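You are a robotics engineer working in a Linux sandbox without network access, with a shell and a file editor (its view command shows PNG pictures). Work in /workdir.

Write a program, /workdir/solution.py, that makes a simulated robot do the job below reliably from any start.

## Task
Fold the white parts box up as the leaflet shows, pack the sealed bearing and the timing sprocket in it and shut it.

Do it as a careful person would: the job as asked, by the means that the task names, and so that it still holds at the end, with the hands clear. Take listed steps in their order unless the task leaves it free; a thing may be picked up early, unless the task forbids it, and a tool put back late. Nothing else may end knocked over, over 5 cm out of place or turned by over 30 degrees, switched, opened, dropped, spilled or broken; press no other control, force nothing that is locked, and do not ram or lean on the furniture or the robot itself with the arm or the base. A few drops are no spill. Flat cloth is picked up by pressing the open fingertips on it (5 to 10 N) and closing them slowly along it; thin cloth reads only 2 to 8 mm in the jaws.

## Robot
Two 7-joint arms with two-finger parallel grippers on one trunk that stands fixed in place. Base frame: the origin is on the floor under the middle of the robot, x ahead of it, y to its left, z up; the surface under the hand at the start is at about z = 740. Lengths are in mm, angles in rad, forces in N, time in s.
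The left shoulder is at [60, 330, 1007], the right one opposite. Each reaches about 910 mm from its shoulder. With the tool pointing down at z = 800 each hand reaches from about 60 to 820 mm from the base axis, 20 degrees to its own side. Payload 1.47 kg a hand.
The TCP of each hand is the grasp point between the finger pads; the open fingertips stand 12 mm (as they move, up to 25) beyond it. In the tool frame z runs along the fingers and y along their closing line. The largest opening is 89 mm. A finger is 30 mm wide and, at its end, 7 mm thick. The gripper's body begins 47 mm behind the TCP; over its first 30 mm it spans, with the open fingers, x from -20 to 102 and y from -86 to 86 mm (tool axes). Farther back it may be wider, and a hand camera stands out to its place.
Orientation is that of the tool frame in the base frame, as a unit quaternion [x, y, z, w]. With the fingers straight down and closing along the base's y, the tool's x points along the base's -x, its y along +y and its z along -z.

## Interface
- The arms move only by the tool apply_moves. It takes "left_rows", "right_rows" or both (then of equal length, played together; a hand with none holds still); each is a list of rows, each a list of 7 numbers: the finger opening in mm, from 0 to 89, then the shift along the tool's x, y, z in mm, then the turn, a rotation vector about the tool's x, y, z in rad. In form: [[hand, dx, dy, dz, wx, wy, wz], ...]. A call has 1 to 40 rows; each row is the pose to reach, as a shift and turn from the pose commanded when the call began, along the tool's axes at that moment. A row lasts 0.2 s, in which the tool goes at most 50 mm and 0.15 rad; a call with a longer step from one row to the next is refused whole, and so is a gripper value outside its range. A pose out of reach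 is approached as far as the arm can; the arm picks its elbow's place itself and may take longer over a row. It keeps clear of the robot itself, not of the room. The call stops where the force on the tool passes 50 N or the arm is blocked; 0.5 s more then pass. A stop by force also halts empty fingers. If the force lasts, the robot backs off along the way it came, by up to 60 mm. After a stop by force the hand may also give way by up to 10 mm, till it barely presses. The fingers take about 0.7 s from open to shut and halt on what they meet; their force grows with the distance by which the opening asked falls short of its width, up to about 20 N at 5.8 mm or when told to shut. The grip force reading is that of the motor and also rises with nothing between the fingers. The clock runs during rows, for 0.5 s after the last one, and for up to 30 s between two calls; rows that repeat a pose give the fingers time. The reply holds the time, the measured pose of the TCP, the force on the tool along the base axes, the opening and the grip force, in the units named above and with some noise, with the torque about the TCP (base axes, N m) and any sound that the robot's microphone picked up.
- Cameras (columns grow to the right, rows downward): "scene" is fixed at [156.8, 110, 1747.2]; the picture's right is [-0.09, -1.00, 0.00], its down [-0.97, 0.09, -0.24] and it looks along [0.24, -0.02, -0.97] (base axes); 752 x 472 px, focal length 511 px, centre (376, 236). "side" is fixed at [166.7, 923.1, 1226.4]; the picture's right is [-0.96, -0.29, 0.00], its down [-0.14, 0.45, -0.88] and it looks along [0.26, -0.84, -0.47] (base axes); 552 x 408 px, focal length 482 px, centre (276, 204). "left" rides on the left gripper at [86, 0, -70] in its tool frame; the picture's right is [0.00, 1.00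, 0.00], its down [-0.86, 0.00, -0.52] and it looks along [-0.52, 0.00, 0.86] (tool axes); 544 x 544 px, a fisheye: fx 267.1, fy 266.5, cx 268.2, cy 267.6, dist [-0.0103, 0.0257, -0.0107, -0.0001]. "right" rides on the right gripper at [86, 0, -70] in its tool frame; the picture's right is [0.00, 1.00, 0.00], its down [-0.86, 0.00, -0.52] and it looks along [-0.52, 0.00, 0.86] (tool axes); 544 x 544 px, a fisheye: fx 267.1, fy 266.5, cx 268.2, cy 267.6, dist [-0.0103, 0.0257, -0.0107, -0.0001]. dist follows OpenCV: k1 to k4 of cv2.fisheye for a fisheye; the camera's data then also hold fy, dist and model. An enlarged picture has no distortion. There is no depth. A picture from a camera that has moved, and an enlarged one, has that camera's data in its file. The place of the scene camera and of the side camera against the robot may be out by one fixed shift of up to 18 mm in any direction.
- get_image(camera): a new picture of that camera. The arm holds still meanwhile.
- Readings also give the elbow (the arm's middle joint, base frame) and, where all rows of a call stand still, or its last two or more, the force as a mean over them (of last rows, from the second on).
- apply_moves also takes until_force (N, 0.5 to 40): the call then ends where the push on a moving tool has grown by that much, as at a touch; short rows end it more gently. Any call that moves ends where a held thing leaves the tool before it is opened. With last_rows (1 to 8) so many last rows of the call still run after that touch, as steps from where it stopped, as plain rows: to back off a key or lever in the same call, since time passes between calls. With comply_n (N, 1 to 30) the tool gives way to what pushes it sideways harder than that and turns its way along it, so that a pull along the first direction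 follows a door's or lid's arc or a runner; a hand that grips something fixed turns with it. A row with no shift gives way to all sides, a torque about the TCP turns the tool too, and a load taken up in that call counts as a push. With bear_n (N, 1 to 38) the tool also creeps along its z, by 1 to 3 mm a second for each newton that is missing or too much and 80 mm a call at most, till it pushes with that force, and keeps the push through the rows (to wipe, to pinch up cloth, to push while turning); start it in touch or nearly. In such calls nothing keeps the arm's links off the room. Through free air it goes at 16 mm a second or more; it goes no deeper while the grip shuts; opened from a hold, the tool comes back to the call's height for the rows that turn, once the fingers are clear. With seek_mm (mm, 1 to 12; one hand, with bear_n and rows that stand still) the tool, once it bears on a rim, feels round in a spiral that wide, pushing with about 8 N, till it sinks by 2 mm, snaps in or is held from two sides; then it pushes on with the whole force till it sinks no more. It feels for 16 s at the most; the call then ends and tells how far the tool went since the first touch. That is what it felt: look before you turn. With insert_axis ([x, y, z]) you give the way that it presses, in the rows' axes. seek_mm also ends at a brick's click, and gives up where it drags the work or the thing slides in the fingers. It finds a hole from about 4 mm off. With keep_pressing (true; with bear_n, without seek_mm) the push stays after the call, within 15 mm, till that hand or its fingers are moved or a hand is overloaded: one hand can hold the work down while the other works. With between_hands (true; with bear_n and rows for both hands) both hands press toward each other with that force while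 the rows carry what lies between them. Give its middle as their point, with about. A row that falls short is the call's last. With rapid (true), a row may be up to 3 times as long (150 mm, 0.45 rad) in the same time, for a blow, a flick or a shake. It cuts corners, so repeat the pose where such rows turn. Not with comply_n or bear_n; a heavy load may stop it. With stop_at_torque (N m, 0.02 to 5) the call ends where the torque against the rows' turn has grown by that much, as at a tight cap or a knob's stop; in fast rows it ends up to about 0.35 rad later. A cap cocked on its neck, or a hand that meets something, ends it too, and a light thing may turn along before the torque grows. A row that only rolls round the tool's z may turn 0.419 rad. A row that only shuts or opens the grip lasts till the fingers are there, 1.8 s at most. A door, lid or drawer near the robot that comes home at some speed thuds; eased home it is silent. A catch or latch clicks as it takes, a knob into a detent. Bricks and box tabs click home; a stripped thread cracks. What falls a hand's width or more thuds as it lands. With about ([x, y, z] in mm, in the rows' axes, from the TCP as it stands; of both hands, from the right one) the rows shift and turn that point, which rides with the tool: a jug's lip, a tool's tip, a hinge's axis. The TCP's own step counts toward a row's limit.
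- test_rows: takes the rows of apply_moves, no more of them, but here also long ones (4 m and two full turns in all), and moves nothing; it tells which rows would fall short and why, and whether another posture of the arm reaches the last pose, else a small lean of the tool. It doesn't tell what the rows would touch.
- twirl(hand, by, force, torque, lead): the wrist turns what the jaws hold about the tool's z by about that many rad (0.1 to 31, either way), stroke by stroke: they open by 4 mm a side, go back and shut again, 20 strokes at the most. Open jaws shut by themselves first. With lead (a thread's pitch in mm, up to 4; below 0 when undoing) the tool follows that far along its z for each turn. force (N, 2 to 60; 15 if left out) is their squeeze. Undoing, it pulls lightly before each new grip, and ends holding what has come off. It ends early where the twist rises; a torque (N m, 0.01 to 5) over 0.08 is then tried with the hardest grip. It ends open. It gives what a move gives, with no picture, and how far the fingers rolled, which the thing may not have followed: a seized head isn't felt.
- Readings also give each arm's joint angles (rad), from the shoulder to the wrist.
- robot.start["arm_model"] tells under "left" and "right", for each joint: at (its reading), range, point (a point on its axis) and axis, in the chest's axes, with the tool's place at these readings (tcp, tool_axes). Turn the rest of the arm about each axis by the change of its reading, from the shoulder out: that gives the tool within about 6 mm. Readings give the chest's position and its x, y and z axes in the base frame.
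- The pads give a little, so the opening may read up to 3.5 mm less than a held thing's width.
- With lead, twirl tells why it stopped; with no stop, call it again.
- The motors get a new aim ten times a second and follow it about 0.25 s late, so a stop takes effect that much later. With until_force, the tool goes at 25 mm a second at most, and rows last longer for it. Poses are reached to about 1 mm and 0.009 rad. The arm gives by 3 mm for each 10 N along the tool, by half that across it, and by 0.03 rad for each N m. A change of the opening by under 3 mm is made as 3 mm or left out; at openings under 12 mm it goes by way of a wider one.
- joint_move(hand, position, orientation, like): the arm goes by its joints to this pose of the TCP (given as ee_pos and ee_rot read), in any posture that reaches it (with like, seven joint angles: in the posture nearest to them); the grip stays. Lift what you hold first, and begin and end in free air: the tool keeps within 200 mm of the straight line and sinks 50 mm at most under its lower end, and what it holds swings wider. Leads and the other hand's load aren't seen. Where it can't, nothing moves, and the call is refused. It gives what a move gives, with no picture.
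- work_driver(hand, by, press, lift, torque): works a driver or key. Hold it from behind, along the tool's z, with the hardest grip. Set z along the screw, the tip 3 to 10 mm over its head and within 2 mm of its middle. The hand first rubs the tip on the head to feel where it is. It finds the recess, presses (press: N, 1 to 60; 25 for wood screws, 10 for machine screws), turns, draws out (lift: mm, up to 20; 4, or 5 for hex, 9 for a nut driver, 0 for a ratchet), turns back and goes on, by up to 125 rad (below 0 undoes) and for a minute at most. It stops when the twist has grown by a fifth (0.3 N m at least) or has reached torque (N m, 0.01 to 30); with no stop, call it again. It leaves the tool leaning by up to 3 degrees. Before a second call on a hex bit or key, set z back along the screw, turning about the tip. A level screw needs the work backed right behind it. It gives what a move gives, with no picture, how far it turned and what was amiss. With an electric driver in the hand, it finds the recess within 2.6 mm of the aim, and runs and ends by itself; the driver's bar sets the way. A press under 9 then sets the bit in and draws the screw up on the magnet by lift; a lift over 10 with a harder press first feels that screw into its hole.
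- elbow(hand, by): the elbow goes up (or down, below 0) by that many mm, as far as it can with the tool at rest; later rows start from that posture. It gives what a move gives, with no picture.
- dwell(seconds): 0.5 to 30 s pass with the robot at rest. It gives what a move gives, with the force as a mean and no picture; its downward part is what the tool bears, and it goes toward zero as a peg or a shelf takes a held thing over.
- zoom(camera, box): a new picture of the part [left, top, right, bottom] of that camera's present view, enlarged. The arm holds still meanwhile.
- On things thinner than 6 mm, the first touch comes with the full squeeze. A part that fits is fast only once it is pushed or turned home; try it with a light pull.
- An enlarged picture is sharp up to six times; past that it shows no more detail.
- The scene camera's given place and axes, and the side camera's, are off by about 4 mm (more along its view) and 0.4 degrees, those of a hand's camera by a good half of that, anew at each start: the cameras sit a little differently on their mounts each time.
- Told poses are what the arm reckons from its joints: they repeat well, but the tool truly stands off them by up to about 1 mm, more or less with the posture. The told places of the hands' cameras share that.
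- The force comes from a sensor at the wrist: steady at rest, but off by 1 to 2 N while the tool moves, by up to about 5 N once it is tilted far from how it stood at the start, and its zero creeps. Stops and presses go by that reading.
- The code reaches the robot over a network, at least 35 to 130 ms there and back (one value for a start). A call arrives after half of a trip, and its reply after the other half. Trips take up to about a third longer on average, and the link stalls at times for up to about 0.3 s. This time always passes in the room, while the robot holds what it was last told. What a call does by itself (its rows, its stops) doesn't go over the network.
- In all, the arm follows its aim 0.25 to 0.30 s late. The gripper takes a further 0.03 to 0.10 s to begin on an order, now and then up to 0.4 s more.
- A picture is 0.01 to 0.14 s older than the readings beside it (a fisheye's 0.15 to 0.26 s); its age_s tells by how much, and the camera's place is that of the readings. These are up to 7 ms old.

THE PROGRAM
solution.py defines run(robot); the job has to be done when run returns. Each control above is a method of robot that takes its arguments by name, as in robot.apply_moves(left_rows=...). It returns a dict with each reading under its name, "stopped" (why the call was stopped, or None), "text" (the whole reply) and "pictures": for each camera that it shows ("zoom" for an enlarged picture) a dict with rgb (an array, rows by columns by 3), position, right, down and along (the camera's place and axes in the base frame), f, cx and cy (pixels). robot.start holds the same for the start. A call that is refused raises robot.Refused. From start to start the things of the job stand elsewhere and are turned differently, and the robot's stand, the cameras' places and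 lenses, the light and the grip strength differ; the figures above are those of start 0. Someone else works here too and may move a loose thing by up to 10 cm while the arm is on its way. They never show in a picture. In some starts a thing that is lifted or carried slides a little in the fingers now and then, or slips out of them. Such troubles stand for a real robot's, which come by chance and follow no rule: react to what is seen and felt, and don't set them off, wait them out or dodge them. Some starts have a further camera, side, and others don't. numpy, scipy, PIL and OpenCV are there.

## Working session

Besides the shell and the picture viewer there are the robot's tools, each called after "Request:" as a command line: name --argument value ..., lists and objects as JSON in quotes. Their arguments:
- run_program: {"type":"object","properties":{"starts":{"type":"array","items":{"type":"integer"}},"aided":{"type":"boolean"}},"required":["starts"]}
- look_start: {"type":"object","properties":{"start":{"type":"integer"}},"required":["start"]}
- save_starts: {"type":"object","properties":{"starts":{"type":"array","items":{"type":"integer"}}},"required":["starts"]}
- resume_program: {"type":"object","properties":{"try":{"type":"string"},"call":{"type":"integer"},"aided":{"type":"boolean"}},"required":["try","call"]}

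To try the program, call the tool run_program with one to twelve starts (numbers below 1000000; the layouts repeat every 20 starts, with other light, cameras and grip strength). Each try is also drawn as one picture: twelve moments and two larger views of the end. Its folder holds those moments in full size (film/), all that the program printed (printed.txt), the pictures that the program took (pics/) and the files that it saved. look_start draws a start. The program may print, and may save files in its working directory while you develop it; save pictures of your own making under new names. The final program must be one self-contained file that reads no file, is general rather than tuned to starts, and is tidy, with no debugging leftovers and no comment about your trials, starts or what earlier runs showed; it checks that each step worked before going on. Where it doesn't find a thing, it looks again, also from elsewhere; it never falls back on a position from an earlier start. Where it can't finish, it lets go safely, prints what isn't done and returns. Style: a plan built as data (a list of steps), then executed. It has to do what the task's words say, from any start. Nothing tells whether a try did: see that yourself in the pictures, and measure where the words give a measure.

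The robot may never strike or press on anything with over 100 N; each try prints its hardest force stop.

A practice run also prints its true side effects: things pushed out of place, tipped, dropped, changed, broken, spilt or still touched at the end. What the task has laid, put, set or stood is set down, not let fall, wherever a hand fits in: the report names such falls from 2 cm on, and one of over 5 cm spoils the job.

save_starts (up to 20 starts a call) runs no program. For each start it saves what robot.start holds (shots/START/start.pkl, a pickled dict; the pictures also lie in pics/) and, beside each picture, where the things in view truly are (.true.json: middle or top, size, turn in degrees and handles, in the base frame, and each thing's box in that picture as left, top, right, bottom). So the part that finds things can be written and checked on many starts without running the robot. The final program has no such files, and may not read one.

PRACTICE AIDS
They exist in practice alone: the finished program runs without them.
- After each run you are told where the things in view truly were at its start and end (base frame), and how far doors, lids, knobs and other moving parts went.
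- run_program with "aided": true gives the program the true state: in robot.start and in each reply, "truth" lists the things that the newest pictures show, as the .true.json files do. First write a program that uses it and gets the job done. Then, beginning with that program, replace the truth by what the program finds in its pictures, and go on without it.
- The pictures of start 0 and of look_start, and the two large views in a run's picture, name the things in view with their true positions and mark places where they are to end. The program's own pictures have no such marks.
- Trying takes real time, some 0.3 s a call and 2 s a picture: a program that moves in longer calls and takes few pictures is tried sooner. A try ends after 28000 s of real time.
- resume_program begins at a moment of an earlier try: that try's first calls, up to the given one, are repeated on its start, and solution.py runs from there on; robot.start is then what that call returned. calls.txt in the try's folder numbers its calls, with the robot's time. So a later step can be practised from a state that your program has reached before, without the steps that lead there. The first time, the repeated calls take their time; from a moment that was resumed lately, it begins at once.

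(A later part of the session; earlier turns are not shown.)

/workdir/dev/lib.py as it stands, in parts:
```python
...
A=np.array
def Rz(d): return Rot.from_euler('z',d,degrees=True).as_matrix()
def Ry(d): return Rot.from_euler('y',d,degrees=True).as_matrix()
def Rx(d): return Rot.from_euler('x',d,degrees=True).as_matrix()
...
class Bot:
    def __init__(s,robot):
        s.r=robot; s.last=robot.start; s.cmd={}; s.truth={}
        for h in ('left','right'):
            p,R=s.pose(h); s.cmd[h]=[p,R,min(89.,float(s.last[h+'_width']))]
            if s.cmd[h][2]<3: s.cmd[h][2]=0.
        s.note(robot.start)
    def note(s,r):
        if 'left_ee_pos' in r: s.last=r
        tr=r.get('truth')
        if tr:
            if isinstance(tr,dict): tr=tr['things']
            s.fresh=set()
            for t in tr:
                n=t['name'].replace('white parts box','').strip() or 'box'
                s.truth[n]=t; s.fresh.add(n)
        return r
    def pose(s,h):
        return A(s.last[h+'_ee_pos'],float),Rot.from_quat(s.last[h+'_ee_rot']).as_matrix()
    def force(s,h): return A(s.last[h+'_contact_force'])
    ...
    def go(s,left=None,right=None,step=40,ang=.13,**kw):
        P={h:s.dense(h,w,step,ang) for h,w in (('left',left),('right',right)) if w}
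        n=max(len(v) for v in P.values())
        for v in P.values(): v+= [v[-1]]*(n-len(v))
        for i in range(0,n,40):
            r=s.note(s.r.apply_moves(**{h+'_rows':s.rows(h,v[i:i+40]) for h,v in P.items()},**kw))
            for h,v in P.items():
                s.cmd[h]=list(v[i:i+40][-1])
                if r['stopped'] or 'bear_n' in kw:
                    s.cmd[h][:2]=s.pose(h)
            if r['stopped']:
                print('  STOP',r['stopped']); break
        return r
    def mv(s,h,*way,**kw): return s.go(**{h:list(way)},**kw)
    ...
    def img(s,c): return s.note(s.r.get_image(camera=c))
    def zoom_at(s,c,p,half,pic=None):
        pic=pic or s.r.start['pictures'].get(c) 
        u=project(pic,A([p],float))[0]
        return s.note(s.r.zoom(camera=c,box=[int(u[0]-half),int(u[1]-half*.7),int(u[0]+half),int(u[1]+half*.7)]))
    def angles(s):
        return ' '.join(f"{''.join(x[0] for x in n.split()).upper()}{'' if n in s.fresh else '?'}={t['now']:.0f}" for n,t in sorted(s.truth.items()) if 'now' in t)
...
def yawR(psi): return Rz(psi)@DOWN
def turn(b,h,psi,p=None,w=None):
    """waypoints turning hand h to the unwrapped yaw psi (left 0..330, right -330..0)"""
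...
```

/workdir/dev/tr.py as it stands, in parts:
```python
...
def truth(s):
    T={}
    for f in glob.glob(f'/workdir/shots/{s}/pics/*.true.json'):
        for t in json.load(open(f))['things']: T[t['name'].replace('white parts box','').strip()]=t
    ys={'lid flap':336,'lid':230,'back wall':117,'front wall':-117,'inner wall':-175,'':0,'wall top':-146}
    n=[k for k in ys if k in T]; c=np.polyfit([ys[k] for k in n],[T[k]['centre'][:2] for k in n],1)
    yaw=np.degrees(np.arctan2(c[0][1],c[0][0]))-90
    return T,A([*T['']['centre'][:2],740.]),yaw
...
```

View /workdir/v/m.png

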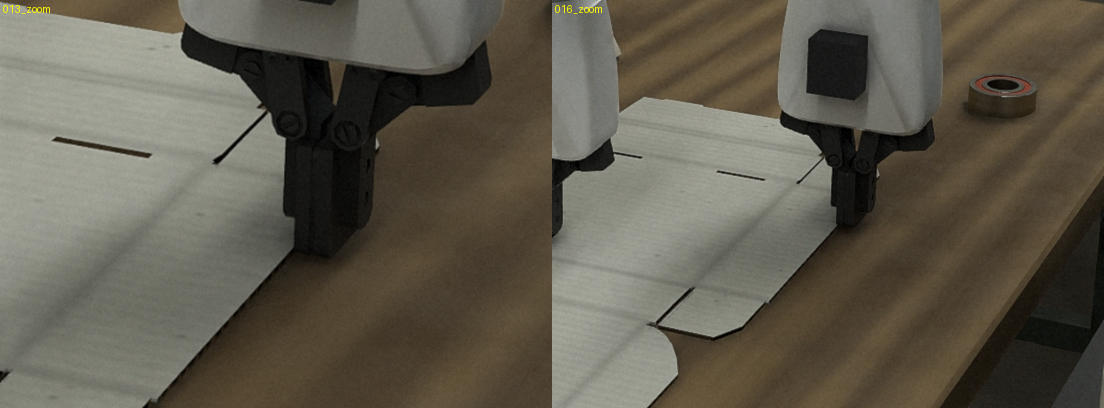

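```bash
cd /workdir/dev; python3 - <<'E'
s=open('lib.py').read()
s=s.replace("s.cmd={}; s.truth={}","s.cmd={}; s.truth={}; s.pics={}; s.fresh=set()")
s=s.replace("        tr=r.get('truth')\n","        s.pics.update(r.get('pictures') or {})\n        tr=r.get('truth')\n")
s=s.replace("        pic=pic or s.r.start['pictures'].get(c) \n","        if c not in s.pics or c in ('left','right'): s.img(c)\n        pic=s.pics[c]\n")
s=s.replace("print('  STOP',r['stopped'])","print('  STOP',r['stopped'][:75])")
open('lib.py','w').write(s)
E
cat > e2.py <<'E'
def run(robot):
    b=Bot(robot); o=A([490,57,740.]); B=Rz(1.4); Y=1.4
    W=lambda x,y,z:o+B@[x,y,z]
    z=24.6
    for x in (-141,-140,-139,-138,-137,-136):
        r=b.mv('right',(W(x,-50,z),None),step=1)
        q=(b.pose('right')[0]-o)@B; print(x,q,r['right_contact_force'],r['left_contact_force'])
        if r['right_contact_force'][0]<-3: break
    b.zoom_at('side',W(-138,-50,20),40)
    x0=x
    for th in (3,6,10,15,20,30,45,60,75,90):
        t=np.radians(th)
        r=b.mv('right',(W(x0+52*(1-np.cos(t)),-50,z+min(52*np.sin(t),30)),None),step=2)
        b.zoom_at('side',W(-138,-50,20),80)
        print(th,(b.pose('right')[0]-o)@B,r['right_contact_force'],r['left_contact_force'],b.truth['left side']['now'],b.truth['box']['centre'])
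    b.mv('right',(W(x0,-50,z+30),None),step=5)
    b.img('side'); print(b.angles())
    b.note(robot.dwell(seconds=10));b.img('side'); print(b.angles())
E
./mk lib.py e2.py
```

```text
(no output)
```

Request:
resume_program --try "005_start7" --call 10 --aided true

```text
start 7: the program ran to its end; ended at 53 s after 32 calls; force stops 0; side effects: parts carton is still touched; picture: runs/006_start7/film.png
truly, at the start (base frame, mm): white parts box middle [490.0, 57.0, 741.0], turned 1.0 degrees; sealed bearing middle [323.0, -253.0, 749.0], turned -153.0 degrees; white parts box inside top [489.0, 59.0, 743.0], turned 1.0 degrees; timing sprocket middle [423.0, -283.0, 750.0], turned 103.0 degrees; white parts box back wall middle [487.0, 174.0, 741.0], turned to -0.0 degrees (shut 90.0, open 0.0); white parts box left side middle [377.0, 54.0, 741.0], turned to 0.0 degrees (shut 90.0, open 0.0); white parts box left back ear middle [375.0, 171.0, 741.0], turned to 0.0 degrees (shut 90.0, open 0.0); white parts box right side middle [602.0, 60.0, 741.0], turned to 0.0 degrees (shut 90.0, open 0.0); white parts box right back ear middle [598.0, 176.0, 741.0], turned to 0.0 degrees (shut 90.0, open 0.0); white parts box front wall middle [493.0, -60.0, 741.0], turned to -0.0 degrees (shut 90.0, open 0.0); white parts box lid middle [484.0, 286.0, 741.0], turned to 0.0 degrees (shut 90.0, open 0.0); white parts box left front ear middle [381.0, -64.0, 741.0], turned to -0.0 degrees (shut 90.0, open 0.0); white parts box left lid wing middle [382.0, 287.0, 741.0], turned to 0.0 degrees (shut 90.0, open 0.0); white parts box wall top middle [493.0, -89.0, 741.0], turned to -0.0 degrees (shut 90.0, open 0.0); white parts box right front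 ear middle [605.0, -58.0, 741.0], turned to -0.0 degrees (shut 90.0, open 0.0); white parts box right lid wing middle [585.0, 292.0, 741.0], turned to 0.0 degrees (shut 90.0, open 0.0)
truly, at the end (base frame, mm): white parts box middle [492.0, 56.0, 741.0], turned 1.0 degrees; sealed bearing middle [323.0, -253.0, 749.0], turned -153.0 degrees; white parts box inside top [492.0, 57.0, 743.0], turned 1.0 degrees; timing sprocket middle [423.0, -283.0, 750.0], turned 103.0 degrees; white parts box back wall middle [489.0, 173.0, 741.0], turned to 0.0 degrees (shut 90.0, open 0.0); white parts box left side middle [380.0, 53.0, 742.0], turned to 0.0 degrees (shut 90.0, open 0.0); white parts box left front ear middle [383.0, -65.0, 742.0], turned to 0.0 degrees (shut 90.0, open 0.0); white parts box right back ear middle [601.0, 175.0, 742.0], turned to 0.0 degrees (shut 90.0, open 0.0); white parts box right side middle [604.0, 58.0, 742.0], turned to 0.0 degrees (shut 90.0, open 0.0); white parts box left back ear middle [377.0, 169.0, 742.0], turned to 0.0 degrees (shut 90.0, open 0.0); white parts box front wall middle [495.0, -62.0, 742.0], turned to -0.0 degrees (shut 90.0, open 0.0); white parts box lid middle [486.0, 285.0, 742.0], turned to -0.0 degrees (shut 90.0, open 0.0); white parts box wall top middle [496.0, -91.0, 742.0], turned to -0.0 degrees (shut 90.0, open 0.0); white parts box right lid wing middle [588.0, 291.0, 742.0], turned to 0.0 degrees (shut 90.0, open 0.0); white parts box inner wall middle [497.0, -119.0, 742.0], turned to 0.0 degrees (shut 90.0, open 0.0); white parts box right front ear middle [607.0, -59.0, 742.0], turned to -0.0 degrees (shut 90.0, open 0.0)
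truly, parts that move: white parts box back wall turns from 90 (shut) to 0 (open) degrees: -0 at the start, -0 to -0 on the way, 0 at the end; white parts box left side turns from 90 (shut) to 0 (open) degrees: 0 at the start, 0 to 0 on the way, 0 at the end; white parts box left back ear turns from 90 (shut) to 0 (open) degrees: 0 at the start, 0 to 0 on the way, 0 at the end; white parts box right side turns from 90 (shut) to 0 (open) degrees: 0 at the start, 0 to 0 on the way, 0 at the end; white parts box right back ear turns from 90 (shut) to 0 (open) degrees: 0 at the start, 0 to 0 on the way, 0 at the end; white parts box front wall turns from 90 (shut) to 0 (open) degrees: -0 at the start, -0 to -0 on the way, -0 at the end; white parts box lid turns from 90 (shut) to 0 (open) degrees: 0 at the start, 0 to 0 on the way, -0 at the end; white parts box left front ear turns from 90 (shut) to 0 (open) degrees: -0 at the start, -0 to -0 on the way, 0 at the end
-141 [-140.7  -50.2   25.8] [-1.4, 0.1, 2.8] [-3.2, 1.3, 12.0]
-140 [-139.9  -50.2   26.6] [-2.0, 0.2, 3.6] [-3.2, 1.2, 11.9]
-139 [-139.3  -50.1   26.8] [-2.9, -0.1, 4.8] [-2.9, 1.2, 11.7]
-138 [-137.4  -49.8   26.7] [-2.6, -0.5, 5.0] [-3.0, 1.3, 11.9]
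-137 [-136.2  -49.7   27. ] [-2.5, -0.1, 4.6] [-2.7, 1.0, 11.6]
-136 [-136.   -49.7   26.8] [-2.7, -0.3, 4.6] [-2.8, 1.1, 11.6]
3 [-135.3  -50.5   27.3] [-0.1, -0.3, 0.1] [-2.9, 1.2, 11.7] -0.0 [492.0, 56.0, 741.0]
6 [-134.6  -50.    29.7] [-0.1, 0.0, -0.1] [-2.9, 1.1, 11.8] -0.0 [492.0, 56.0, 741.0]
10 [-135.2  -50.2   33.7] [0.0, 0.3, -0.1] [-2.8, 1.0, 11.6] -0.0 [492.0, 56.0, 741.0]
15 [-133.1  -50.6   38.4] [0.0, -0.3, -0.3] [-2.6, 1.2, 11.7] -0.0 [492.0, 56.0, 741.0]
20 [-132.1  -50.1   42.1] [0.1, -0.4, 0.0] [-2.5, 0.9, 11.6] -0.0 [492.0, 56.0, 741.0]
30 [-127.8  -50.8   51.1] [0.0, -0.1, 0.1] [-2.3, 1.0, 11.4] -0.0 [492.0, 56.0, 741.0]
45 [-120.1  -50.    54.5] [-0.2, 0.3, -0.3] [-2.6, 1.0, 11.5] -0.0 [492.0, 56.0, 741.0]
60 [-109.3  -50.4   54.8] [0.0, -0.2, -0.1] [-2.3, 0.7, 11.4] 0.0 [492.0, 56.0, 741.0]
75 [-96.9 -50.1  54.6] [-0.1, 0.2, -0.1] [-2.1, 0.6, 11.1] 0.0 [492.0, 56.0, 741.0]
90 [-83.1 -50.3  54.9] [-0.1, 0.6, 0.2] [-2.1, 0.6, 11.5] 0.0 [492.0, 56.0, 741.0]
BW=0 FW=-0 IW=-0 LBE=0 LFE=0 LS=0 L=-0 RBE=0 RFE=-0 RLW=0 RS=0 WT=-0
BW=0 FW=-0 IW=0 LBE=0 LFE=0 LS=0 L=-0 RBE=0 RFE=-0 RLW=0 RS=0 WT=-0
```

```bash
cd /workdir/dev; cat > e3.py <<'E'
def run(robot):
    b=Bot(robot); o=A([490,57,740.]); B=Rz(1.4); Y=1.4
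    W=lambda x,y,z:o+B@[x,y,z]
    p=A([560,-230,740.])
    b.go(left=turn(b,'left',270+Y,W(30,170,250),0),right=turn(b,'right',-270,p+[0,0,80],89))
    R0=yawR(-270)
    def probe(R,w,tip):
        h=-(R@tip)[2]
        b.mv('right',(p+[0,0,h+25],R,w),(None,None),(None,None))
        b.mv('right',(p+[0,0,h+3],R,w))
        r=b.mv('right',(p+[0,0,h-6],R,w),step=.7,until_force=2)
        q=b.cmd['right'][0].copy()
        r=b.mv('right',(q-[0,0,1.5],R,w))
        pp,RR=b.pose('right'); print('dir',np.round(RR.T@[0,0,-1],4).tolist(),'h',round(pp[2]-740,1),'guess',round(h,1),r['right_contact_force'],r['right_width'])
        b.mv('right',(p+[0,0,h+25],R,w))
    for a in (0,5,10,20,30,45,60):
        probe(Ry(-a)@R0,89,A([0,-51,12.]) if (Ry(-a)@R0)[2,1]>0 else A([0,51,12.]))
    b.mv('right',(p+[0,0,60],R0,0))
    for a in (0,15,30,45):
        probe(Ry(-a)@R0,0,A([0,-7,24.]) if (Ry(-a)@R0)[2,1]>0 else A([0,7,24.]))
    for a in (10,20,35):
        R=Rx(-a)@R0
        probe(R,0,A([-15,0,24.]) if R[2,0]>0 else A([15,0,24.]))
E
./mk lib.py e3.py; sed -i "s/print('  STOP',r\['stopped'\]\[:75\])/(print('  STOP',r['stopped'][:150]) if 'as was asked' not in r['stopped'] else 0)/" lib.py;  ./mk lib.py e3.py
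```

```text
(no output)
```

Request:
run_program --starts '[7]'

```text
start 7: the program ran to its end; ended at 107 s after 72 calls; force stops 0; side effects: none; picture: runs/007_start7/film.png
truly, at the start (base frame, mm): white parts box middle [490.0, 57.0, 741.0], turned 1.0 degrees; sealed bearing middle [323.0, -253.0, 749.0], turned -153.0 degrees; white parts box inside top [489.0, 59.0, 743.0], turned 1.0 degrees; timing sprocket middle [423.0, -283.0, 750.0], turned 103.0 degrees; white parts box back wall middle [487.0, 174.0, 741.0], turned to -0.0 degrees (shut 90.0, open 0.0); white parts box left side middle [377.0, 54.0, 741.0], turned to 0.0 degrees (shut 90.0, open 0.0); white parts box left back ear middle [375.0, 171.0, 741.0], turned to 0.0 degrees (shut 90.0, open 0.0); white parts box right side middle [602.0, 60.0, 741.0], turned to 0.0 degrees (shut 90.0, open 0.0); white parts box right back ear middle [598.0, 176.0, 741.0], turned to 0.0 degrees (shut 90.0, open 0.0); white parts box front wall middle [493.0, -60.0, 741.0], turned to -0.0 degrees (shut 90.0, open 0.0); white parts box lid middle [484.0, 286.0, 741.0], turned to 0.0 degrees (shut 90.0, open 0.0); white parts box left front ear middle [381.0, -64.0, 741.0], turned to -0.0 degrees (shut 90.0, open 0.0); white parts box left lid wing middle [382.0, 287.0, 741.0], turned to 0.0 degrees (shut 90.0, open 0.0); white parts box wall top middle [493.0, -89.0, 741.0], turned to -0.0 degrees (shut 90.0, open 0.0); white parts box right front ear middle [605.0, -58.0, 741.0], turned to -0.0 degrees (shut 90.0, open 0.0); white parts box right lid wing middle [585.0, 292.0, 741.0], turned to 0.0 degrees (shut 90.0, open 0.0)
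truly, at the end (base frame, mm): white parts box middle [490.0, 57.0, 741.0], turned 1.0 degrees; sealed bearing middle [323.0, -253.0, 749.0], turned -153.0 degrees; white parts box inside top [489.0, 59.0, 743.0], turned 1.0 degrees; timing sprocket middle [423.0, -283.0, 750.0], turned 103.0 degrees; white parts box inner wall middle [494.0, -118.0, 741.0], turned to 0.0 degrees (shut 90.0, open 0.0); white parts box wall top middle [493.0, -89.0, 741.0], turned to -0.0 degrees (shut 90.0, open 0.0); white parts box right front ear middle [605.0, -58.0, 741.0], turned to -0.0 degrees (shut 90.0, open 0.0); white parts box front wall middle [493.0, -60.0, 741.0], turned to -0.0 degrees (shut 90.0, open 0.0); white parts box back wall middle [487.0, 174.0, 741.0], turned to -0.0 degrees (shut 90.0, open 0.0); white parts box left front ear middle [381.0, -64.0, 741.0], turned to -0.0 degrees (shut 90.0, open 0.0); white parts box lid middle [484.0, 286.0, 741.0], turned to 0.0 degrees (shut 90.0, open 0.0); white parts box right lid wing middle [585.0, 292.0, 741.0], turned to 0.0 degrees (shut 90.0, open 0.0); white parts box right back ear middle [598.0, 176.0, 741.0], turned to 0.0 degrees (shut 90.0, open 0.0); leaflet middle [751.0, -16.0, 873.0], turned -95.0 degrees; white parts box left lid wing middle [382.0, 287.0, 741.0], turned to 0.0 degrees (shut 90.0, open 0.0); white parts box left back ear middle [375.0, 171.0, 741.0], turned to 0.0 degrees (shut 90.0, open 0.0)
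truly, parts that move: white parts box back wall turns from 90 (shut) to 0 (open) degrees: -0 at the start, -0 to -0 on the way, -0 at the end; white parts box left side turns from 90 (shut) to 0 (open) degrees: 0 at the start, 0 to 0 on the way, 0 at the end; white parts box left back ear turns from 90 (shut) to 0 (open) degrees: 0 at the start, 0 to 0 on the way, 0 at the end; white parts box right side turns from 90 (shut) to 0 (open) degrees: 0 at the start, 0 to 0 on the way, 0 at the end; white parts box right back ear turns from 90 (shut) to 0 (open) degrees: 0 at the start, 0 to 0 on the way, 0 at the end; white parts box front wall turns from 90 (shut) to 0 (open) degrees: -0 at the start, -0 to -0 on the way, -0 at the end; white parts box lid turns from 90 (shut) to 0 (open) degrees: 0 at the start, 0 to 0 on the way, 0 at the end; white parts box left front ear turns from 90 (shut) to 0 (open) degrees: -0 at the start, -0 to -0 on the way, -0 at the end
dir [-0.0042, 0.0014, 1.0] h 12.2 guess 12.0 [0.0, -0.2, 1.9] 89.0
dir [0.0012, 0.0834, 0.9965] h 16.1 guess 16.4 [-0.6, 0.5, 2.1] 89.0
dir [0.0018, 0.1733, 0.9849] h 20.6 guess 20.7 [-1.3, -1.2, 4.3] 89.3
dir [-0.0002, 0.3412, 0.94] h 28.1 guess 28.7 [-1.6, -0.7, 4.0] 89.3
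dir [-0.0034, 0.482, 0.8761] h 54.1 guess 35.9 [-0.1, 0.0, -0.1] 89.0
dir [0.004, 0.7023, 0.7119] h 60.0 guess 44.5 [-0.3, -0.6, -0.2] 89.0
dir [-0.0012, 0.8611, 0.5084] h 65.5 guess 50.2 [-1.0, -0.1, -0.3] 89.0
dir [-0.0043, -0.0099, 0.9999] h 39.8 guess 24.0 [0.0, -0.4, 0.1] 0.0
dir [0.003, 0.2524, 0.9676] h 40.6 guess 25.0 [-0.1, -0.2, -0.4] 0.0
dir [0.0007, 0.4922, 0.8705] h 40.4 guess 24.3 [0.1, -0.4, -0.5] 0.0
dir [-0.0023, 0.7023, 0.7119] h 37.3 guess 21.9 [-0.1, -0.2, -0.7] 0.0
dir [-0.1734, -0.0096, 0.9848] h 41.8 guess 26.2 [0.1, 0.2, -0.2] 0.0
dir [-0.344, -0.0075, 0.9389] h 43.5 guess 27.7 [0.0, 0.1, -0.3] 0.0
dir [-0.5721, -0.0077, 0.8202] h 44.0 guess 28.3 [0.1, -0.4, -0.2] 0.0
```

```bash
cd /workdir/dev; python3 - <<'E'
s=open('lib.py').read()
s=s.replace("""        s.pics.update(""","""        for l in r.get('text','').split('\\n'):
            if l and not l.startswith(('clock','left_','right_','chest','left joints','right joints')) and 'as was asked' not in l and 'f, cx and cy' not in l: print('  MSG',l[:260])
        s.pics.update(""")
s=s.replace("""            if r['stopped']:
                (print('  STOP',r['stopped'][:150]) if 'as was asked' not in r['stopped'] else 0); break""","""                e=np.linalg.norm(s.pose(h)[0]-s.cmd[h][0])
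                if e>2.5 and np.linalg.norm(s.force(h))<2.5:
                    print('  OFF',h,s.pose(h)[0]-s.cmd[h][0],np.round(r[h+'_joint angles'],2).tolist()); s.cmd[h][:2]=s.pose(h)
            if r['stopped']: break""")
open('lib.py','w').write(s)
s=open('e3.py').read()
s=s.replace("(0,5,10,20,30,45,60)","(20,30,45,60)")
open('e3.py','w').write(s)
E
./mk lib.py e3.py
```

```text
(no output)
```

Request:
run_program --starts '[7]' --aided true

```text
start 7: the program ran to its end; ended at 83 s after 58 calls; force stops 0; side effects: none; picture: runs/008_start7/film.png
truly, at the start (base frame, mm): white parts box middle [490.0, 57.0, 741.0], turned 1.0 degrees; sealed bearing middle [323.0, -253.0, 749.0], turned -153.0 degrees; white parts box inside top [489.0, 59.0, 743.0], turned 1.0 degrees; timing sprocket middle [423.0, -283.0, 750.0], turned 103.0 degrees; white parts box back wall middle [487.0, 174.0, 741.0], turned to -0.0 degrees (shut 90.0, open 0.0); white parts box left side middle [377.0, 54.0, 741.0], turned to 0.0 degrees (shut 90.0, open 0.0); white parts box left back ear middle [375.0, 171.0, 741.0], turned to 0.0 degrees (shut 90.0, open 0.0); white parts box right side middle [602.0, 60.0, 741.0], turned to 0.0 degrees (shut 90.0, open 0.0); white parts box right back ear middle [598.0, 176.0, 741.0], turned to 0.0 degrees (shut 90.0, open 0.0); white parts box front wall middle [493.0, -60.0, 741.0], turned to -0.0 degrees (shut 90.0, open 0.0); white parts box lid middle [484.0, 286.0, 741.0], turned to 0.0 degrees (shut 90.0, open 0.0); white parts box left front ear middle [381.0, -64.0, 741.0], turned to -0.0 degrees (shut 90.0, open 0.0); white parts box left lid wing middle [382.0, 287.0, 741.0], turned to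 0.0 degrees (shut 90.0, open 0.0); white parts box wall top middle [493.0, -89.0, 741.0], turned to -0.0 degrees (shut 90.0, open 0.0); white parts box right front ear middle [605.0, -58.0, 741.0], turned to -0.0 degrees (shut 90.0, open 0.0); white parts box right lid wing middle [585.0, 292.0, 741.0], turned to 0.0 degrees (shut 90.0, open 0.0)
truly, at the end (base frame, mm): white parts box middle [490.0, 57.0, 741.0], turned 1.0 degrees; sealed bearing middle [323.0, -253.0, 749.0], turned -153.0 degrees; white parts box inside top [489.0, 59.0, 743.0], turned 1.0 degrees; timing sprocket middle [423.0, -283.0, 750.0], turned 103.0 degrees; white parts box inner wall middle [494.0, -118.0, 741.0], turned to 0.0 degrees (shut 90.0, open 0.0); white parts box wall top middle [493.0, -89.0, 741.0], turned to -0.0 degrees (shut 90.0, open 0.0); white parts box right front ear middle [605.0, -58.0, 741.0], turned to -0.0 degrees (shut 90.0, open 0.0); white parts box front wall middle [493.0, -60.0, 741.0], turned to -0.0 degrees (shut 90.0, open 0.0); white parts box left front ear middle [381.0, -64.0, 741.0], turned to -0.0 degrees (shut 90.0, open 0.0); white parts box back wall middle [487.0, 174.0, 741.0], turned to -0.0 degrees (shut 90.0, open 0.0); white parts box lid middle [484.0, 286.0, 741.0], turned to 0.0 degrees (shut 90.0, open 0.0); white parts box right lid wing middle [585.0, 292.0, 741.0], turned to 0.0 degrees (shut 90.0, open 0.0); white parts box right back ear middle [598.0, 176.0, 741.0], turned to 0.0 degrees (shut 90.0, open 0.0); leaflet middle [751.0, -16.0, 873.0], turned -95.0 degrees; white parts box left lid wing middle [382.0, 287.0, 741.0], turned to 0.0 degrees (shut 90.0, open 0.0); white parts box left back ear middle [375.0, 171.0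, 741.0], turned to 0.0 degrees (shut 90.0, open 0.0)
truly, parts that move: white parts box back wall turns from 90 (shut) to 0 (open) degrees: -0 at the start, -0 to -0 on the way, -0 at the end; white parts box left side turns from 90 (shut) to 0 (open) degrees: 0 at the start, 0 to 0 on the way, 0 at the end; white parts box left back ear turns from 90 (shut) to 0 (open) degrees: 0 at the start, 0 to 0 on the way, 0 at the end; white parts box right side turns from 90 (shut) to 0 (open) degrees: 0 at the start, 0 to 0 on the way, 0 at the end; white parts box right back ear turns from 90 (shut) to 0 (open) degrees: 0 at the start, 0 to 0 on the way, 0 at the end; white parts box front wall turns from 90 (shut) to 0 (open) degrees: -0 at the start, -0 to -0 on the way, -0 at the end; white parts box lid turns from 90 (shut) to 0 (open) degrees: 0 at the start, 0 to 0 on the way, 0 at the end; white parts box left front ear turns from 90 (shut) to 0 (open) degrees: -0 at the start, -0 to -0 on the way, -0 at the end
dir [-0.0002, 0.3399, 0.9405] h 28.1 guess 28.7 [-0.2, -0.3, 2.3] 89.0
  MSG right hand out of reach, approached as far as the arm can: row 1 (row 1: joint 1, 7 at its end (1 is at the shoulder); short by 23.0 mm and 0.017 rad)
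  OFF right [ 0.8 -0.3 23.5] [3.06, -0.3, -2.99, 2.32, -1.44, 0.07, 3.04]
  MSG right hand out of reach, approached as far as the arm can: row 15 (row 15: joint 1, 7 at its end (1 is at the shoulder); short by 3.0 mm and 0.017 rad)
  OFF right [ 0.9 -0.4 20.1] [3.07, -0.32, -3.0, 2.31, -1.46, 0.07, 3.06]
  MSG right hand out of reach, approached as far as the arm can: row 1 (row 1: joint 1, 7 at its end (1 is at the shoulder); short by 18.0 mm and 0.017 rad)
  OFF right [ 1.9 -0.1 22.6] [3.08, -0.33, -3.0, 2.3, -1.48, 0.07, 3.08]
dir [-0.0028, 0.4832, 0.8755] h 52.2 guess 35.9 [-0.3, -0.3, -0.4] 89.0
dir [0.0014, 0.7068, 0.7075] h 42.2 guess 44.5 [-2.4, -1.2, 2.9] 89.6
dir [-0.003, 0.8678, 0.4969] h 52.0 guess 50.2 [-0.3, -0.7, 1.6] 89.0
dir [0.0, 0.0028, 1.0] h 23.8 guess 24.0 [-0.2, -0.4, 2.2] 0.0
dir [-0.0064, 0.2607, 0.9654] h 24.4 guess 25.0 [-1.4, -1.2, 3.8] 0.0
dir [0.0038, 0.5027, 0.8645] h 23.0 guess 24.3 [-1.4, -0.8, 3.6] 0.0
dir [-0.0011, 0.7081, 0.7061] h 20.4 guess 21.9 [-0.5, -0.9, 3.3] 0.0
dir [-0.1719, 0.0004, 0.9851] h 26.2 guess 26.2 [-1.2, -0.8, 4.1] 0.0
dir [-0.3412, -0.003, 0.94] h 27.5 guess 27.7 [-0.4, 0.0, 2.0] 0.0
dir [-0.5769, -0.0018, 0.8168] h 28.3 guess 28.3 [-0.6, -0.9, 2.5] 0.0
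```

```bash
cd /workdir/dev; cat > e4.py <<'E'
def run(robot):
    b=Bot(robot); o=A([490,57,740.]); B=Rz(1.4); Y=1.4
    W=lambda x,y,z:o+B@[x,y,z]
    b.go(left=turn(b,'left',270+Y,W(30,70,150),0),right=turn(b,'right',-180+Y,W(-165,-50,150),0))
    b.go(left=[(W(30,70,31),None)],right=[(W(-160,-50,30),None)])
    r=b.mv('left',(W(30,70,19),None),step=2)
    r=b.mv('left',(W(27,71,19),None),step=2)
    print(r['left_ee_pos'],r['left_contact_force'],r['clock'])
    z=24.6
    b.mv('right',(W(-160,-50,z),None),step=2)
    for x in (-155,-153,-152,-151,-150,-149,-148):
        r=b.mv('right',(W(x,-50,z),None),step=1)
        q=(b.pose('right')[0]-o)@B; print(x,q,r['right_contact_force'],r['left_contact_force'])
        if r['right_contact_force'][0]<-3: break
    b.zoom_at('side',W(-138,-50,20),40)
    x0=x
    for th in (3,6,10,15,20,30,45,60,75,90):
        t=np.radians(th)
        r=b.mv('right',(W(x0+52*(1-np.cos(t)),-50,z+min(52*np.sin(t),30)),None),step=2)
        b.zoom_at('side',W(-138,-50,20),80)
        print(th,(b.pose('right')[0]-o)@B,r['right_contact_force'],r['left_contact_force'],b.truth['left side']['now'],b.truth['box']['centre'])
    b.mv('right',(W(x0,-50,z+30),None),step=5)
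    b.img('side'); print(b.angles())
    b.note(robot.dwell(seconds=10));b.img('side'); print(b.angles())
E
./mk lib.py e4.py
```

```text
(no output)
```

Request:
run_program --starts '[7]' --aided true

```text
start 7: the program ran to its end; ended at 50 s after 36 calls; force stops 0; side effects: parts carton is still touched; picture: runs/009_start7/film.png
truly, at the start (base frame, mm): white parts box middle [490.0, 57.0, 741.0], turned 1.0 degrees; sealed bearing middle [323.0, -253.0, 749.0], turned -153.0 degrees; white parts box inside top [489.0, 59.0, 743.0], turned 1.0 degrees; timing sprocket middle [423.0, -283.0, 750.0], turned 103.0 degrees; white parts box back wall middle [487.0, 174.0, 741.0], turned to -0.0 degrees (shut 90.0, open 0.0); white parts box left side middle [377.0, 54.0, 741.0], turned to 0.0 degrees (shut 90.0, open 0.0); white parts box left back ear middle [375.0, 171.0, 741.0], turned to 0.0 degrees (shut 90.0, open 0.0); white parts box right side middle [602.0, 60.0, 741.0], turned to 0.0 degrees (shut 90.0, open 0.0); white parts box right back ear middle [598.0, 176.0, 741.0], turned to 0.0 degrees (shut 90.0, open 0.0); white parts box front wall middle [493.0, -60.0, 741.0], turned to -0.0 degrees (shut 90.0, open 0.0); white parts box lid middle [484.0, 286.0, 741.0], turned to 0.0 degrees (shut 90.0, open 0.0); white parts box left front ear middle [381.0, -64.0, 741.0], turned to -0.0 degrees (shut 90.0, open 0.0); white parts box left lid wing middle [382.0, 287.0, 741.0], turned to 0.0 degrees (shut 90.0, open 0.0); white parts box wall top middle [493.0, -89.0, 741.0], turned to -0.0 degrees (shut 90.0, open 0.0); white parts box right front ear middle [605.0, -58.0, 741.0], turned to -0.0 degrees (shut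 90.0, open 0.0); white parts box right lid wing middle [585.0, 292.0, 741.0], turned to 0.0 degrees (shut 90.0, open 0.0)
truly, at the end (base frame, mm): white parts box middle [491.0, 56.0, 741.0], turned 2.0 degrees; sealed bearing middle [323.0, -253.0, 749.0], turned -153.0 degrees; white parts box inside top [491.0, 58.0, 743.0], turned 2.0 degrees; timing sprocket middle [423.0, -283.0, 750.0], turned 103.0 degrees; white parts box back wall middle [488.0, 173.0, 741.0], turned to 0.0 degrees (shut 90.0, open 0.0); white parts box left side middle [379.0, 53.0, 742.0], turned to 1.2 degrees (shut 90.0, open 0.0); white parts box left front ear middle [383.0, -65.0, 742.0], turned to 0.0 degrees (shut 90.0, open 0.0); white parts box right back ear middle [600.0, 176.0, 742.0], turned to 0.0 degrees (shut 90.0, open 0.0); white parts box right side middle [604.0, 60.0, 742.0], turned to 0.0 degrees (shut 90.0, open 0.0); white parts box left back ear middle [376.0, 169.0, 742.0], turned to 0.0 degrees (shut 90.0, open 0.0); white parts box lid middle [485.0, 285.0, 742.0], turned to -0.0 degrees (shut 90.0, open 0.0); white parts box front wall middle [495.0, -61.0, 742.0], turned to -0.0 degrees (shut 90.0, open 0.0); white parts box right lid wing middle [586.0, 292.0, 742.0], turned to 0.0 degrees (shut 90.0, open 0.0); white parts box wall top middle [496.0, -90.0, 742.0], turned to -0.0 degrees (shut 90.0, open 0.0); white parts box inner wall middle [497.0, -118.0, 742.0], turned to -0.0 degrees (shut 90.0, open 0.0); white parts box right front ear middle [607.0, -58.0, 742.0], turned to -0.0 degrees (shut 90.0, open 0.0)
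truly, parts that move: white parts box back wall turns from 90 (shut) to 0 (open) degrees: -0 at the start, -0 to -0 on the way, 0 at the end; white parts box left side turns from 90 (shut) to 0 (open) degrees: 0 at the start, 0 to 1.6 on the way, 1.2 at the end; white parts box left back ear turns from 90 (shut) to 0 (open) degrees: 0 at the start, 0 to 0 on the way, 0 at the end; white parts box right side turns from 90 (shut) to 0 (open) degrees: 0 at the start, 0 to 0 on the way, 0 at the end; white parts box right back ear turns from 90 (shut) to 0 (open) degrees: 0 at the start, 0 to 0 on the way, 0 at the end; white parts box front wall turns from 90 (shut) to 0 (open) degrees: -0 at the start, -0 to -0 on the way, -0 at the end; white parts box lid turns from 90 (shut) to 0 (open) degrees: 0 at the start, 0 to 0 on the way, -0 at the end; white parts box left front ear turns from 90 (shut) to 0 (open) degrees: -0 at the start, -0 to -0 on the way, 0 at the end
[519.1, 127.0, 767.3] [-0.3, 0.2, 12.3] 12.9
-155 [-154.9  -50.    24.7] [-0.2, 0.0, 0.1] [-0.3, 0.3, 12.6]
-153 [-153.   -50.    24.7] [0.1, -0.1, -0.4] [-0.1, 0.2, 12.5]
-152 [-152.1  -49.7   25. ] [0.5, -0.3, -0.2] [-0.3, 0.2, 12.3]
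-151 [-150.9  -50.3   24.8] [0.3, -0.1, -0.1] [-0.3, 0.1, 12.4]
-150 [-150.9  -50.2   24.7] [-1.9, -1.0, 0.2] [0.0, 0.1, 12.3]
-149 [-150.8  -50.1   24.6] [-3.9, -2.0, 1.1] [0.0, 0.2, 12.3]
3 [-150.2  -50.3   26.3] [-3.4, -1.6, -0.7] [0.2, 0.0, 12.1] 1.6 [491.0, 56.0, 741.0]
6 [-149.5  -50.1   29.6] [0.0, 0.2, 0.1] [0.3, 0.1, 11.6] 1.2 [491.0, 56.0, 741.0]
10 [-149.   -49.9   33.2] [-0.1, -0.2, 0.4] [0.2, 0.2, 11.9] 1.2 [491.0, 56.0, 741.0]
15 [-147.   -49.5   38.3] [0.4, -0.2, -0.3] [0.1, 0.2, 12.0] 1.2 [491.0, 56.0, 741.0]
20 [-146.1  -49.9   42.5] [0.1, 0.0, 0.3] [0.3, 0.0, 11.9] 1.2 [491.0, 56.0, 741.0]
30 [-141.2  -50.4   50.6] [0.0, -0.5, -0.2] [0.3, 0.1, 11.9] 1.2 [491.0, 56.0, 741.0]
45 [-133.5  -50.1   54.3] [0.0, -0.2, 0.0] [0.2, 0.1, 12.1] 1.2 [491.0, 56.0, 741.0]
60 [-122.8  -50.2   54.3] [0.1, -0.1, -0.3] [0.3, 0.1, 11.8] 1.2 [491.0, 56.0, 741.0]
75 [-110.8  -50.    54.4] [-0.1, 0.1, -0.2] [0.3, 0.0, 11.7] 1.2 [491.0, 56.0, 741.0]
90 [-97.  -49.8  54.5] [0.0, -0.1, -0.1] [0.3, -0.1, 12.0] 1.2 [491.0, 56.0, 741.0]
  MSG taken
BW=0 FW=-0 IW=-0 LBE=0 LFE=0 LLW?=0 LS=1 L=-0 RBE=0 RFE=-0 RLW=0 RS=0 WT=-0
  MSG taken
BW=0 FW=-0 IW=-0 LBE=0 LFE=0 LLW?=0 LS=1 L=-0 RBE=0 RFE=-0 RLW=0 RS=0 WT=-0
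```

```bash
cd /workdir/dev; sed -i "s/'right joints'))/'right joints','taken'))/" lib.py; cat > e4.py <<'E'
def run(robot):
    b=Bot(robot); o=A([490,57,740.]); B=Rz(1.4); Y=1.4
    W=lambda x,y,z:o+B@[x,y,z]
    al=10
    R=B@Ry(-al)@yawR(-90)
    s=-np.sign((B.T@R)[0,1]); tip=A([0,s*44.5,12])
    T=lambda x,y,z:(W(x,y,z)-R@tip,R)
    cur=lambda:(b.pose('right')[0]+b.pose('right')[1]@tip-o)@B
    b.go(left=turn(b,'left',270+Y,W(50,90,150),0),right=turn(b,'right',-90+Y,W(-125,-50,150),89))
    b.go(left=[(W(50,90,31),None)],right=[T(-145,-50,8)])
    r=b.mv('left',(W(50,90,24),None),(W(46,92,16),None),step=2)
    print(r['left_ee_pos'],r['left_contact_force'],r['clock'])
    z=4.6*np.sin(np.radians(al))
    b.mv('right',T(-145,-50,z),step=2)
    for x in (-141,-138,-137,-136,-135,-134,-133,-132,-131):
        r=b.mv('right',T(x,-50,z),step=1)
        print(x,cur(),r['right_contact_force'],r['left_contact_force'])
        if r['right_contact_force'][0]<-5: break
    b.zoom_at('side',W(-138,-50,20),40)
    x0=x
    for th in (1,2,3,4.5,6,10,15,20,30,45,60,75,90):
        t=np.radians(th)
        r=b.mv('right',T(x0+52*(1-np.cos(t))-min(3,th/10),-50,z+min(52*np.sin(t),30)),step=2)
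        b.zoom_at('side',W(-138,-50,20),80)
        print(th,cur(),r['right_contact_force'],r['left_contact_force'],b.truth['left side']['now'],b.truth['box']['centre'])
    b.mv('right',T(x0,-50,z+30),step=5)
    b.img('side'); print(b.angles())
    b.note(robot.dwell(seconds=10));b.img('side'); print(b.angles())
E
./mk lib.py e4.py
```

```text
(no output)
```

Request:
run_program --starts '[7]' --aided true

```text
start 7: the program ran to its end; ended at 52 s after 43 calls; force stops 0; side effects: parts carton is still touched; parts carton back is still touched; picture: runs/010_start7/film.png
truly, at the start (base frame, mm): white parts box middle [490.0, 57.0, 741.0], turned 1.0 degrees; sealed bearing middle [323.0, -253.0, 749.0], turned -153.0 degrees; white parts box inside top [489.0, 59.0, 743.0], turned 1.0 degrees; timing sprocket middle [423.0, -283.0, 750.0], turned 103.0 degrees; white parts box back wall middle [487.0, 174.0, 741.0], turned to -0.0 degrees (shut 90.0, open 0.0); white parts box left side middle [377.0, 54.0, 741.0], turned to 0.0 degrees (shut 90.0, open 0.0); white parts box left back ear middle [375.0, 171.0, 741.0], turned to 0.0 degrees (shut 90.0, open 0.0); white parts box right side middle [602.0, 60.0, 741.0], turned to 0.0 degrees (shut 90.0, open 0.0); white parts box right back ear middle [598.0, 176.0, 741.0], turned to 0.0 degrees (shut 90.0, open 0.0); white parts box front wall middle [493.0, -60.0, 741.0], turned to -0.0 degrees (shut 90.0, open 0.0); white parts box lid middle [484.0, 286.0, 741.0], turned to 0.0 degrees (shut 90.0, open 0.0); white parts box left front ear middle [381.0, -64.0, 741.0], turned to -0.0 degrees (shut 90.0, open 0.0); white parts box left lid wing middle [382.0, 287.0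, 741.0], turned to 0.0 degrees (shut 90.0, open 0.0); white parts box wall top middle [493.0, -89.0, 741.0], turned to -0.0 degrees (shut 90.0, open 0.0); white parts box right front ear middle [605.0, -58.0, 741.0], turned to -0.0 degrees (shut 90.0, open 0.0); white parts box right lid wing middle [585.0, 292.0, 741.0], turned to 0.0 degrees (shut 90.0, open 0.0)
truly, at the end (base frame, mm): white parts box middle [492.0, 56.0, 741.0], turned 2.0 degrees; sealed bearing middle [323.0, -253.0, 749.0], turned -153.0 degrees; white parts box inside top [492.0, 58.0, 743.0], turned 2.0 degrees; timing sprocket middle [423.0, -283.0, 750.0], turned 103.0 degrees; white parts box back wall middle [488.0, 174.0, 741.0], turned to 0.0 degrees (shut 90.0, open 0.0); white parts box left side middle [380.0, 53.0, 742.0], turned to 0.9 degrees (shut 90.0, open 0.0); white parts box right back ear middle [600.0, 177.0, 742.0], turned to 0.5 degrees (shut 90.0, open 0.0); white parts box left front ear middle [384.0, -65.0, 742.0], turned to -0.0 degrees (shut 90.0, open 0.0); white parts box right side middle [604.0, 60.0, 741.0], turned to 0.0 degrees (shut 90.0, open 0.0); white parts box front wall middle [496.0, -61.0, 742.0], turned to 0.0 degrees (shut 90.0, open 0.0); white parts box wall top middle [497.0, -90.0, 742.0], turned to -0.0 degrees (shut 90.0, open 0.0); white parts box lid middle [485.0, 286.0, 741.0], turned to 0.0 degrees (shut 90.0, open 0.0); white parts box right lid wing middle [586.0, 292.0, 742.0], turned to 0.0 degrees (shut 90.0, open 0.0); white parts box inner wall middle [498.0, -118.0, 742.0], turned to -0.0 degrees (shut 90.0, open 0.0); white parts box left back ear middle [376.0, 170.0, 742.0], turned to 0.3 degrees (shut 90.0, open 0.0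); white parts box left lid wing middle [383.0, 286.0, 742.0], turned to 0.0 degrees (shut 90.0, open 0.0)
truly, parts that move: white parts box back wall turns from 90 (shut) to 0 (open) degrees: -0 at the start, -0 to 0.4 on the way, 0 at the end; white parts box left side turns from 90 (shut) to 0 (open) degrees: 0 at the start, 0 to 3.2 on the way, 0.9 at the end; white parts box left back ear turns from 90 (shut) to 0 (open) degrees: 0 at the start, 0 to 0.3 on the way, 0.3 at the end; white parts box right side turns from 90 (shut) to 0 (open) degrees: 0 at the start, 0 to 0 on the way, 0 at the end; white parts box right back ear turns from 90 (shut) to 0 (open) degrees: 0 at the start, 0 to 0.5 on the way, 0.5 at the end; white parts box front wall turns from 90 (shut) to 0 (open) degrees: -0 at the start, -0 to -0 on the way, 0 at the end; white parts box lid turns from 90 (shut) to 0 (open) degrees: 0 at the start, 0 to 0 on the way, 0 at the end; white parts box left front ear turns from 90 (shut) to 0 (open) degrees: -0 at the start, -0 to -0 on the way, -0 at the end
[537.8, 148.1, 767.3] [-3.2, 1.0, 18.2] 12.5
-141 [-141.6  -50.     1.3] [-0.2, 0.2, -0.4] [-2.9, 0.8, 18.0]
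-138 [-138.2  -50.3    1.5] [-0.1, -0.3, -0.4] [-2.8, 0.8, 18.0]
-137 [-137.4  -49.6    1.2] [0.3, -0.1, -0.3] [-2.8, 0.7, 18.0]
-136 [-136.3  -50.4    1.7] [0.2, -0.3, -0.2] [-2.5, 0.7, 17.9]
-135 [-136.1  -50.3    1.1] [-1.9, -1.2, -0.1] [-2.6, 0.7, 18.0]
-134 [-135.6  -50.5    1.2] [-3.7, -1.4, 0.3] [-2.3, 0.6, 17.5]
-133 [-135.2  -50.4    1.1] [-4.0, -1.5, 0.6] [-2.2, 0.7, 17.4]
-132 [-134.7  -50.6    1. ] [-5.5, -2.5, 1.2] [-1.6, 0.6, 17.0]
1 [-134.5  -50.6    1.1] [-5.3, -3.4, -0.3] [-1.6, 0.6, 17.1] 0.0 [491.0, 56.0, 741.0]
2 [-134.2  -50.8    2.3] [-3.8, -2.5, -0.2] [-1.2, 0.6, 16.8] 1.4 [491.0, 56.0, 742.0]
3 [-134.1  -50.8    2.3] [-3.7, -2.4, -0.5] [-1.2, 0.7, 17.0] 1.5 [492.0, 56.0, 742.0]
4.5 [-133.9  -50.8    3.7] [-3.7, -2.1, -1.2] [-1.1, 0.7, 16.9] 2.6 [492.0, 56.0, 742.0]
6 [-133.8  -50.9    4.9] [-3.5, -2.0, -0.9] [-0.9, 0.8, 16.7] 3.2 [492.0, 56.0, 742.0]
10 [-132.2  -50.1   10. ] [-0.4, -0.2, -0.5] [-0.5, 0.6, 16.3] 0.9 [492.0, 56.0, 741.0]
15 [-132.   -49.8   13.8] [0.6, 0.2, -0.1] [-0.9, 0.6, 16.7] 0.9 [492.0, 56.0, 741.0]
20 [-131.2  -50.2   18.8] [0.3, 0.2, -0.1] [-1.0, 0.7, 17.0] 0.9 [492.0, 56.0, 741.0]
30 [-128.   -50.    26.8] [-0.1, -0.2, -0.4] [-0.9, 0.6, 16.8] 0.9 [492.0, 56.0, 741.0]
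45 [-119.6  -49.5   31. ] [-0.1, 0.0, -0.5] [-1.0, 0.7, 17.2] 0.9 [492.0, 56.0, 741.0]
60 [-109.3  -49.8   31.3] [-0.2, 0.3, -0.2] [-0.9, 0.7, 16.7] 0.9 [492.0, 56.0, 741.0]
75 [-96.3 -50.1  30.9] [-0.3, 0.1, -0.5] [-0.8, 0.5, 16.9] 0.9 [492.0, 56.0, 741.0]
90 [-82.8 -50.5  30.9] [-0.4, 0.0, 0.2] [-0.5, 0.6, 16.5] 0.9 [492.0, 56.0, 741.0]
BW=0 FW=0 IW=-0 LBE=0 LFE=0 LLW=0 LS=1 L=0 RBE=0 RFE?=-0 RLW=0 RS=0 WT=-0
BW=0 FW=0 IW=-0 LBE=0 LFE=-0 LLW=0 LS=1 L=0 RBE=0 RFE?=-0 RLW=0 RS=0 WT=-0
```

```bash
cd /workdir/dev; sed -n 1,15p ../runs/010_start7/calls.txt | tr '\n' ';'; cat > e4.py <<'E'
def run(robot):
    b=Bot(robot); o=A([490,57,740.]); B=Rz(1.4); Y=1.4
    W=lambda x,y,z:o+B@[x,y,z]
    al=10
    R=B@Ry(-al)@yawR(-90)
    s=-np.sign((B.T@R)[0,1]); tip=A([0,s*44.5,12])
    T=lambda x,y,z:(W(x,y,z)-R@tip,R)
    cur=lambda:(b.pose('right')[0]+b.pose('right')[1]@tip-o)@B
    z=4.6*np.sin(np.radians(al))
    b.cmd['right'][:2]=T(-141,-50,z)
    b.mv('right',T(-136,-50,z),step=2)
    r=b.mv('right',T(-131.5,-52.5,z),step=2)
    print(cur(),r['right_contact_force'],r['left_contact_force'])
    x0=-131.5
    def arc(th):
        t=np.radians(th)
        return T(x0+52*(1-np.cos(t))-min(2,th/15),-52.5,z+min(52*np.sin(t),36))
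    last=0
    for th in (15,30,45,60,75,90):
        r=b.mv('right',*[arc(a) for a in np.linspace(last,th,4)[1:]],step=5); last=th
        b.zoom_at('side',W(-138,-50,20),80)
        print(th,cur(),r['right_contact_force'],r['left_contact_force'],b.truth['left side']['now'],b.truth['box']['centre'])
    b.mv('right',T(x0-5,-50,z+20),step=5)
    b.img('side'); print(b.angles())
    b.note(robot.dwell(seconds=10));b.img('side'); print(b.angles())
E
./mk lib.py e4.py
```

```text
1 8.6 s apply_moves;2 10.2 s apply_moves;3 12.5 s apply_moves;4 13.9 s apply_moves;5 15.3 s apply_moves;6 16.5 s apply_moves;7 17.5 s apply_moves;8 18.3 s apply_moves;9 19.2 s apply_moves;10 20.0 s apply_moves;11 20.8 s apply_moves;12 21.8 s apply_moves;13 21.9 s zoom;14 22.6 s apply_moves;15 22.7 s zoom;
```

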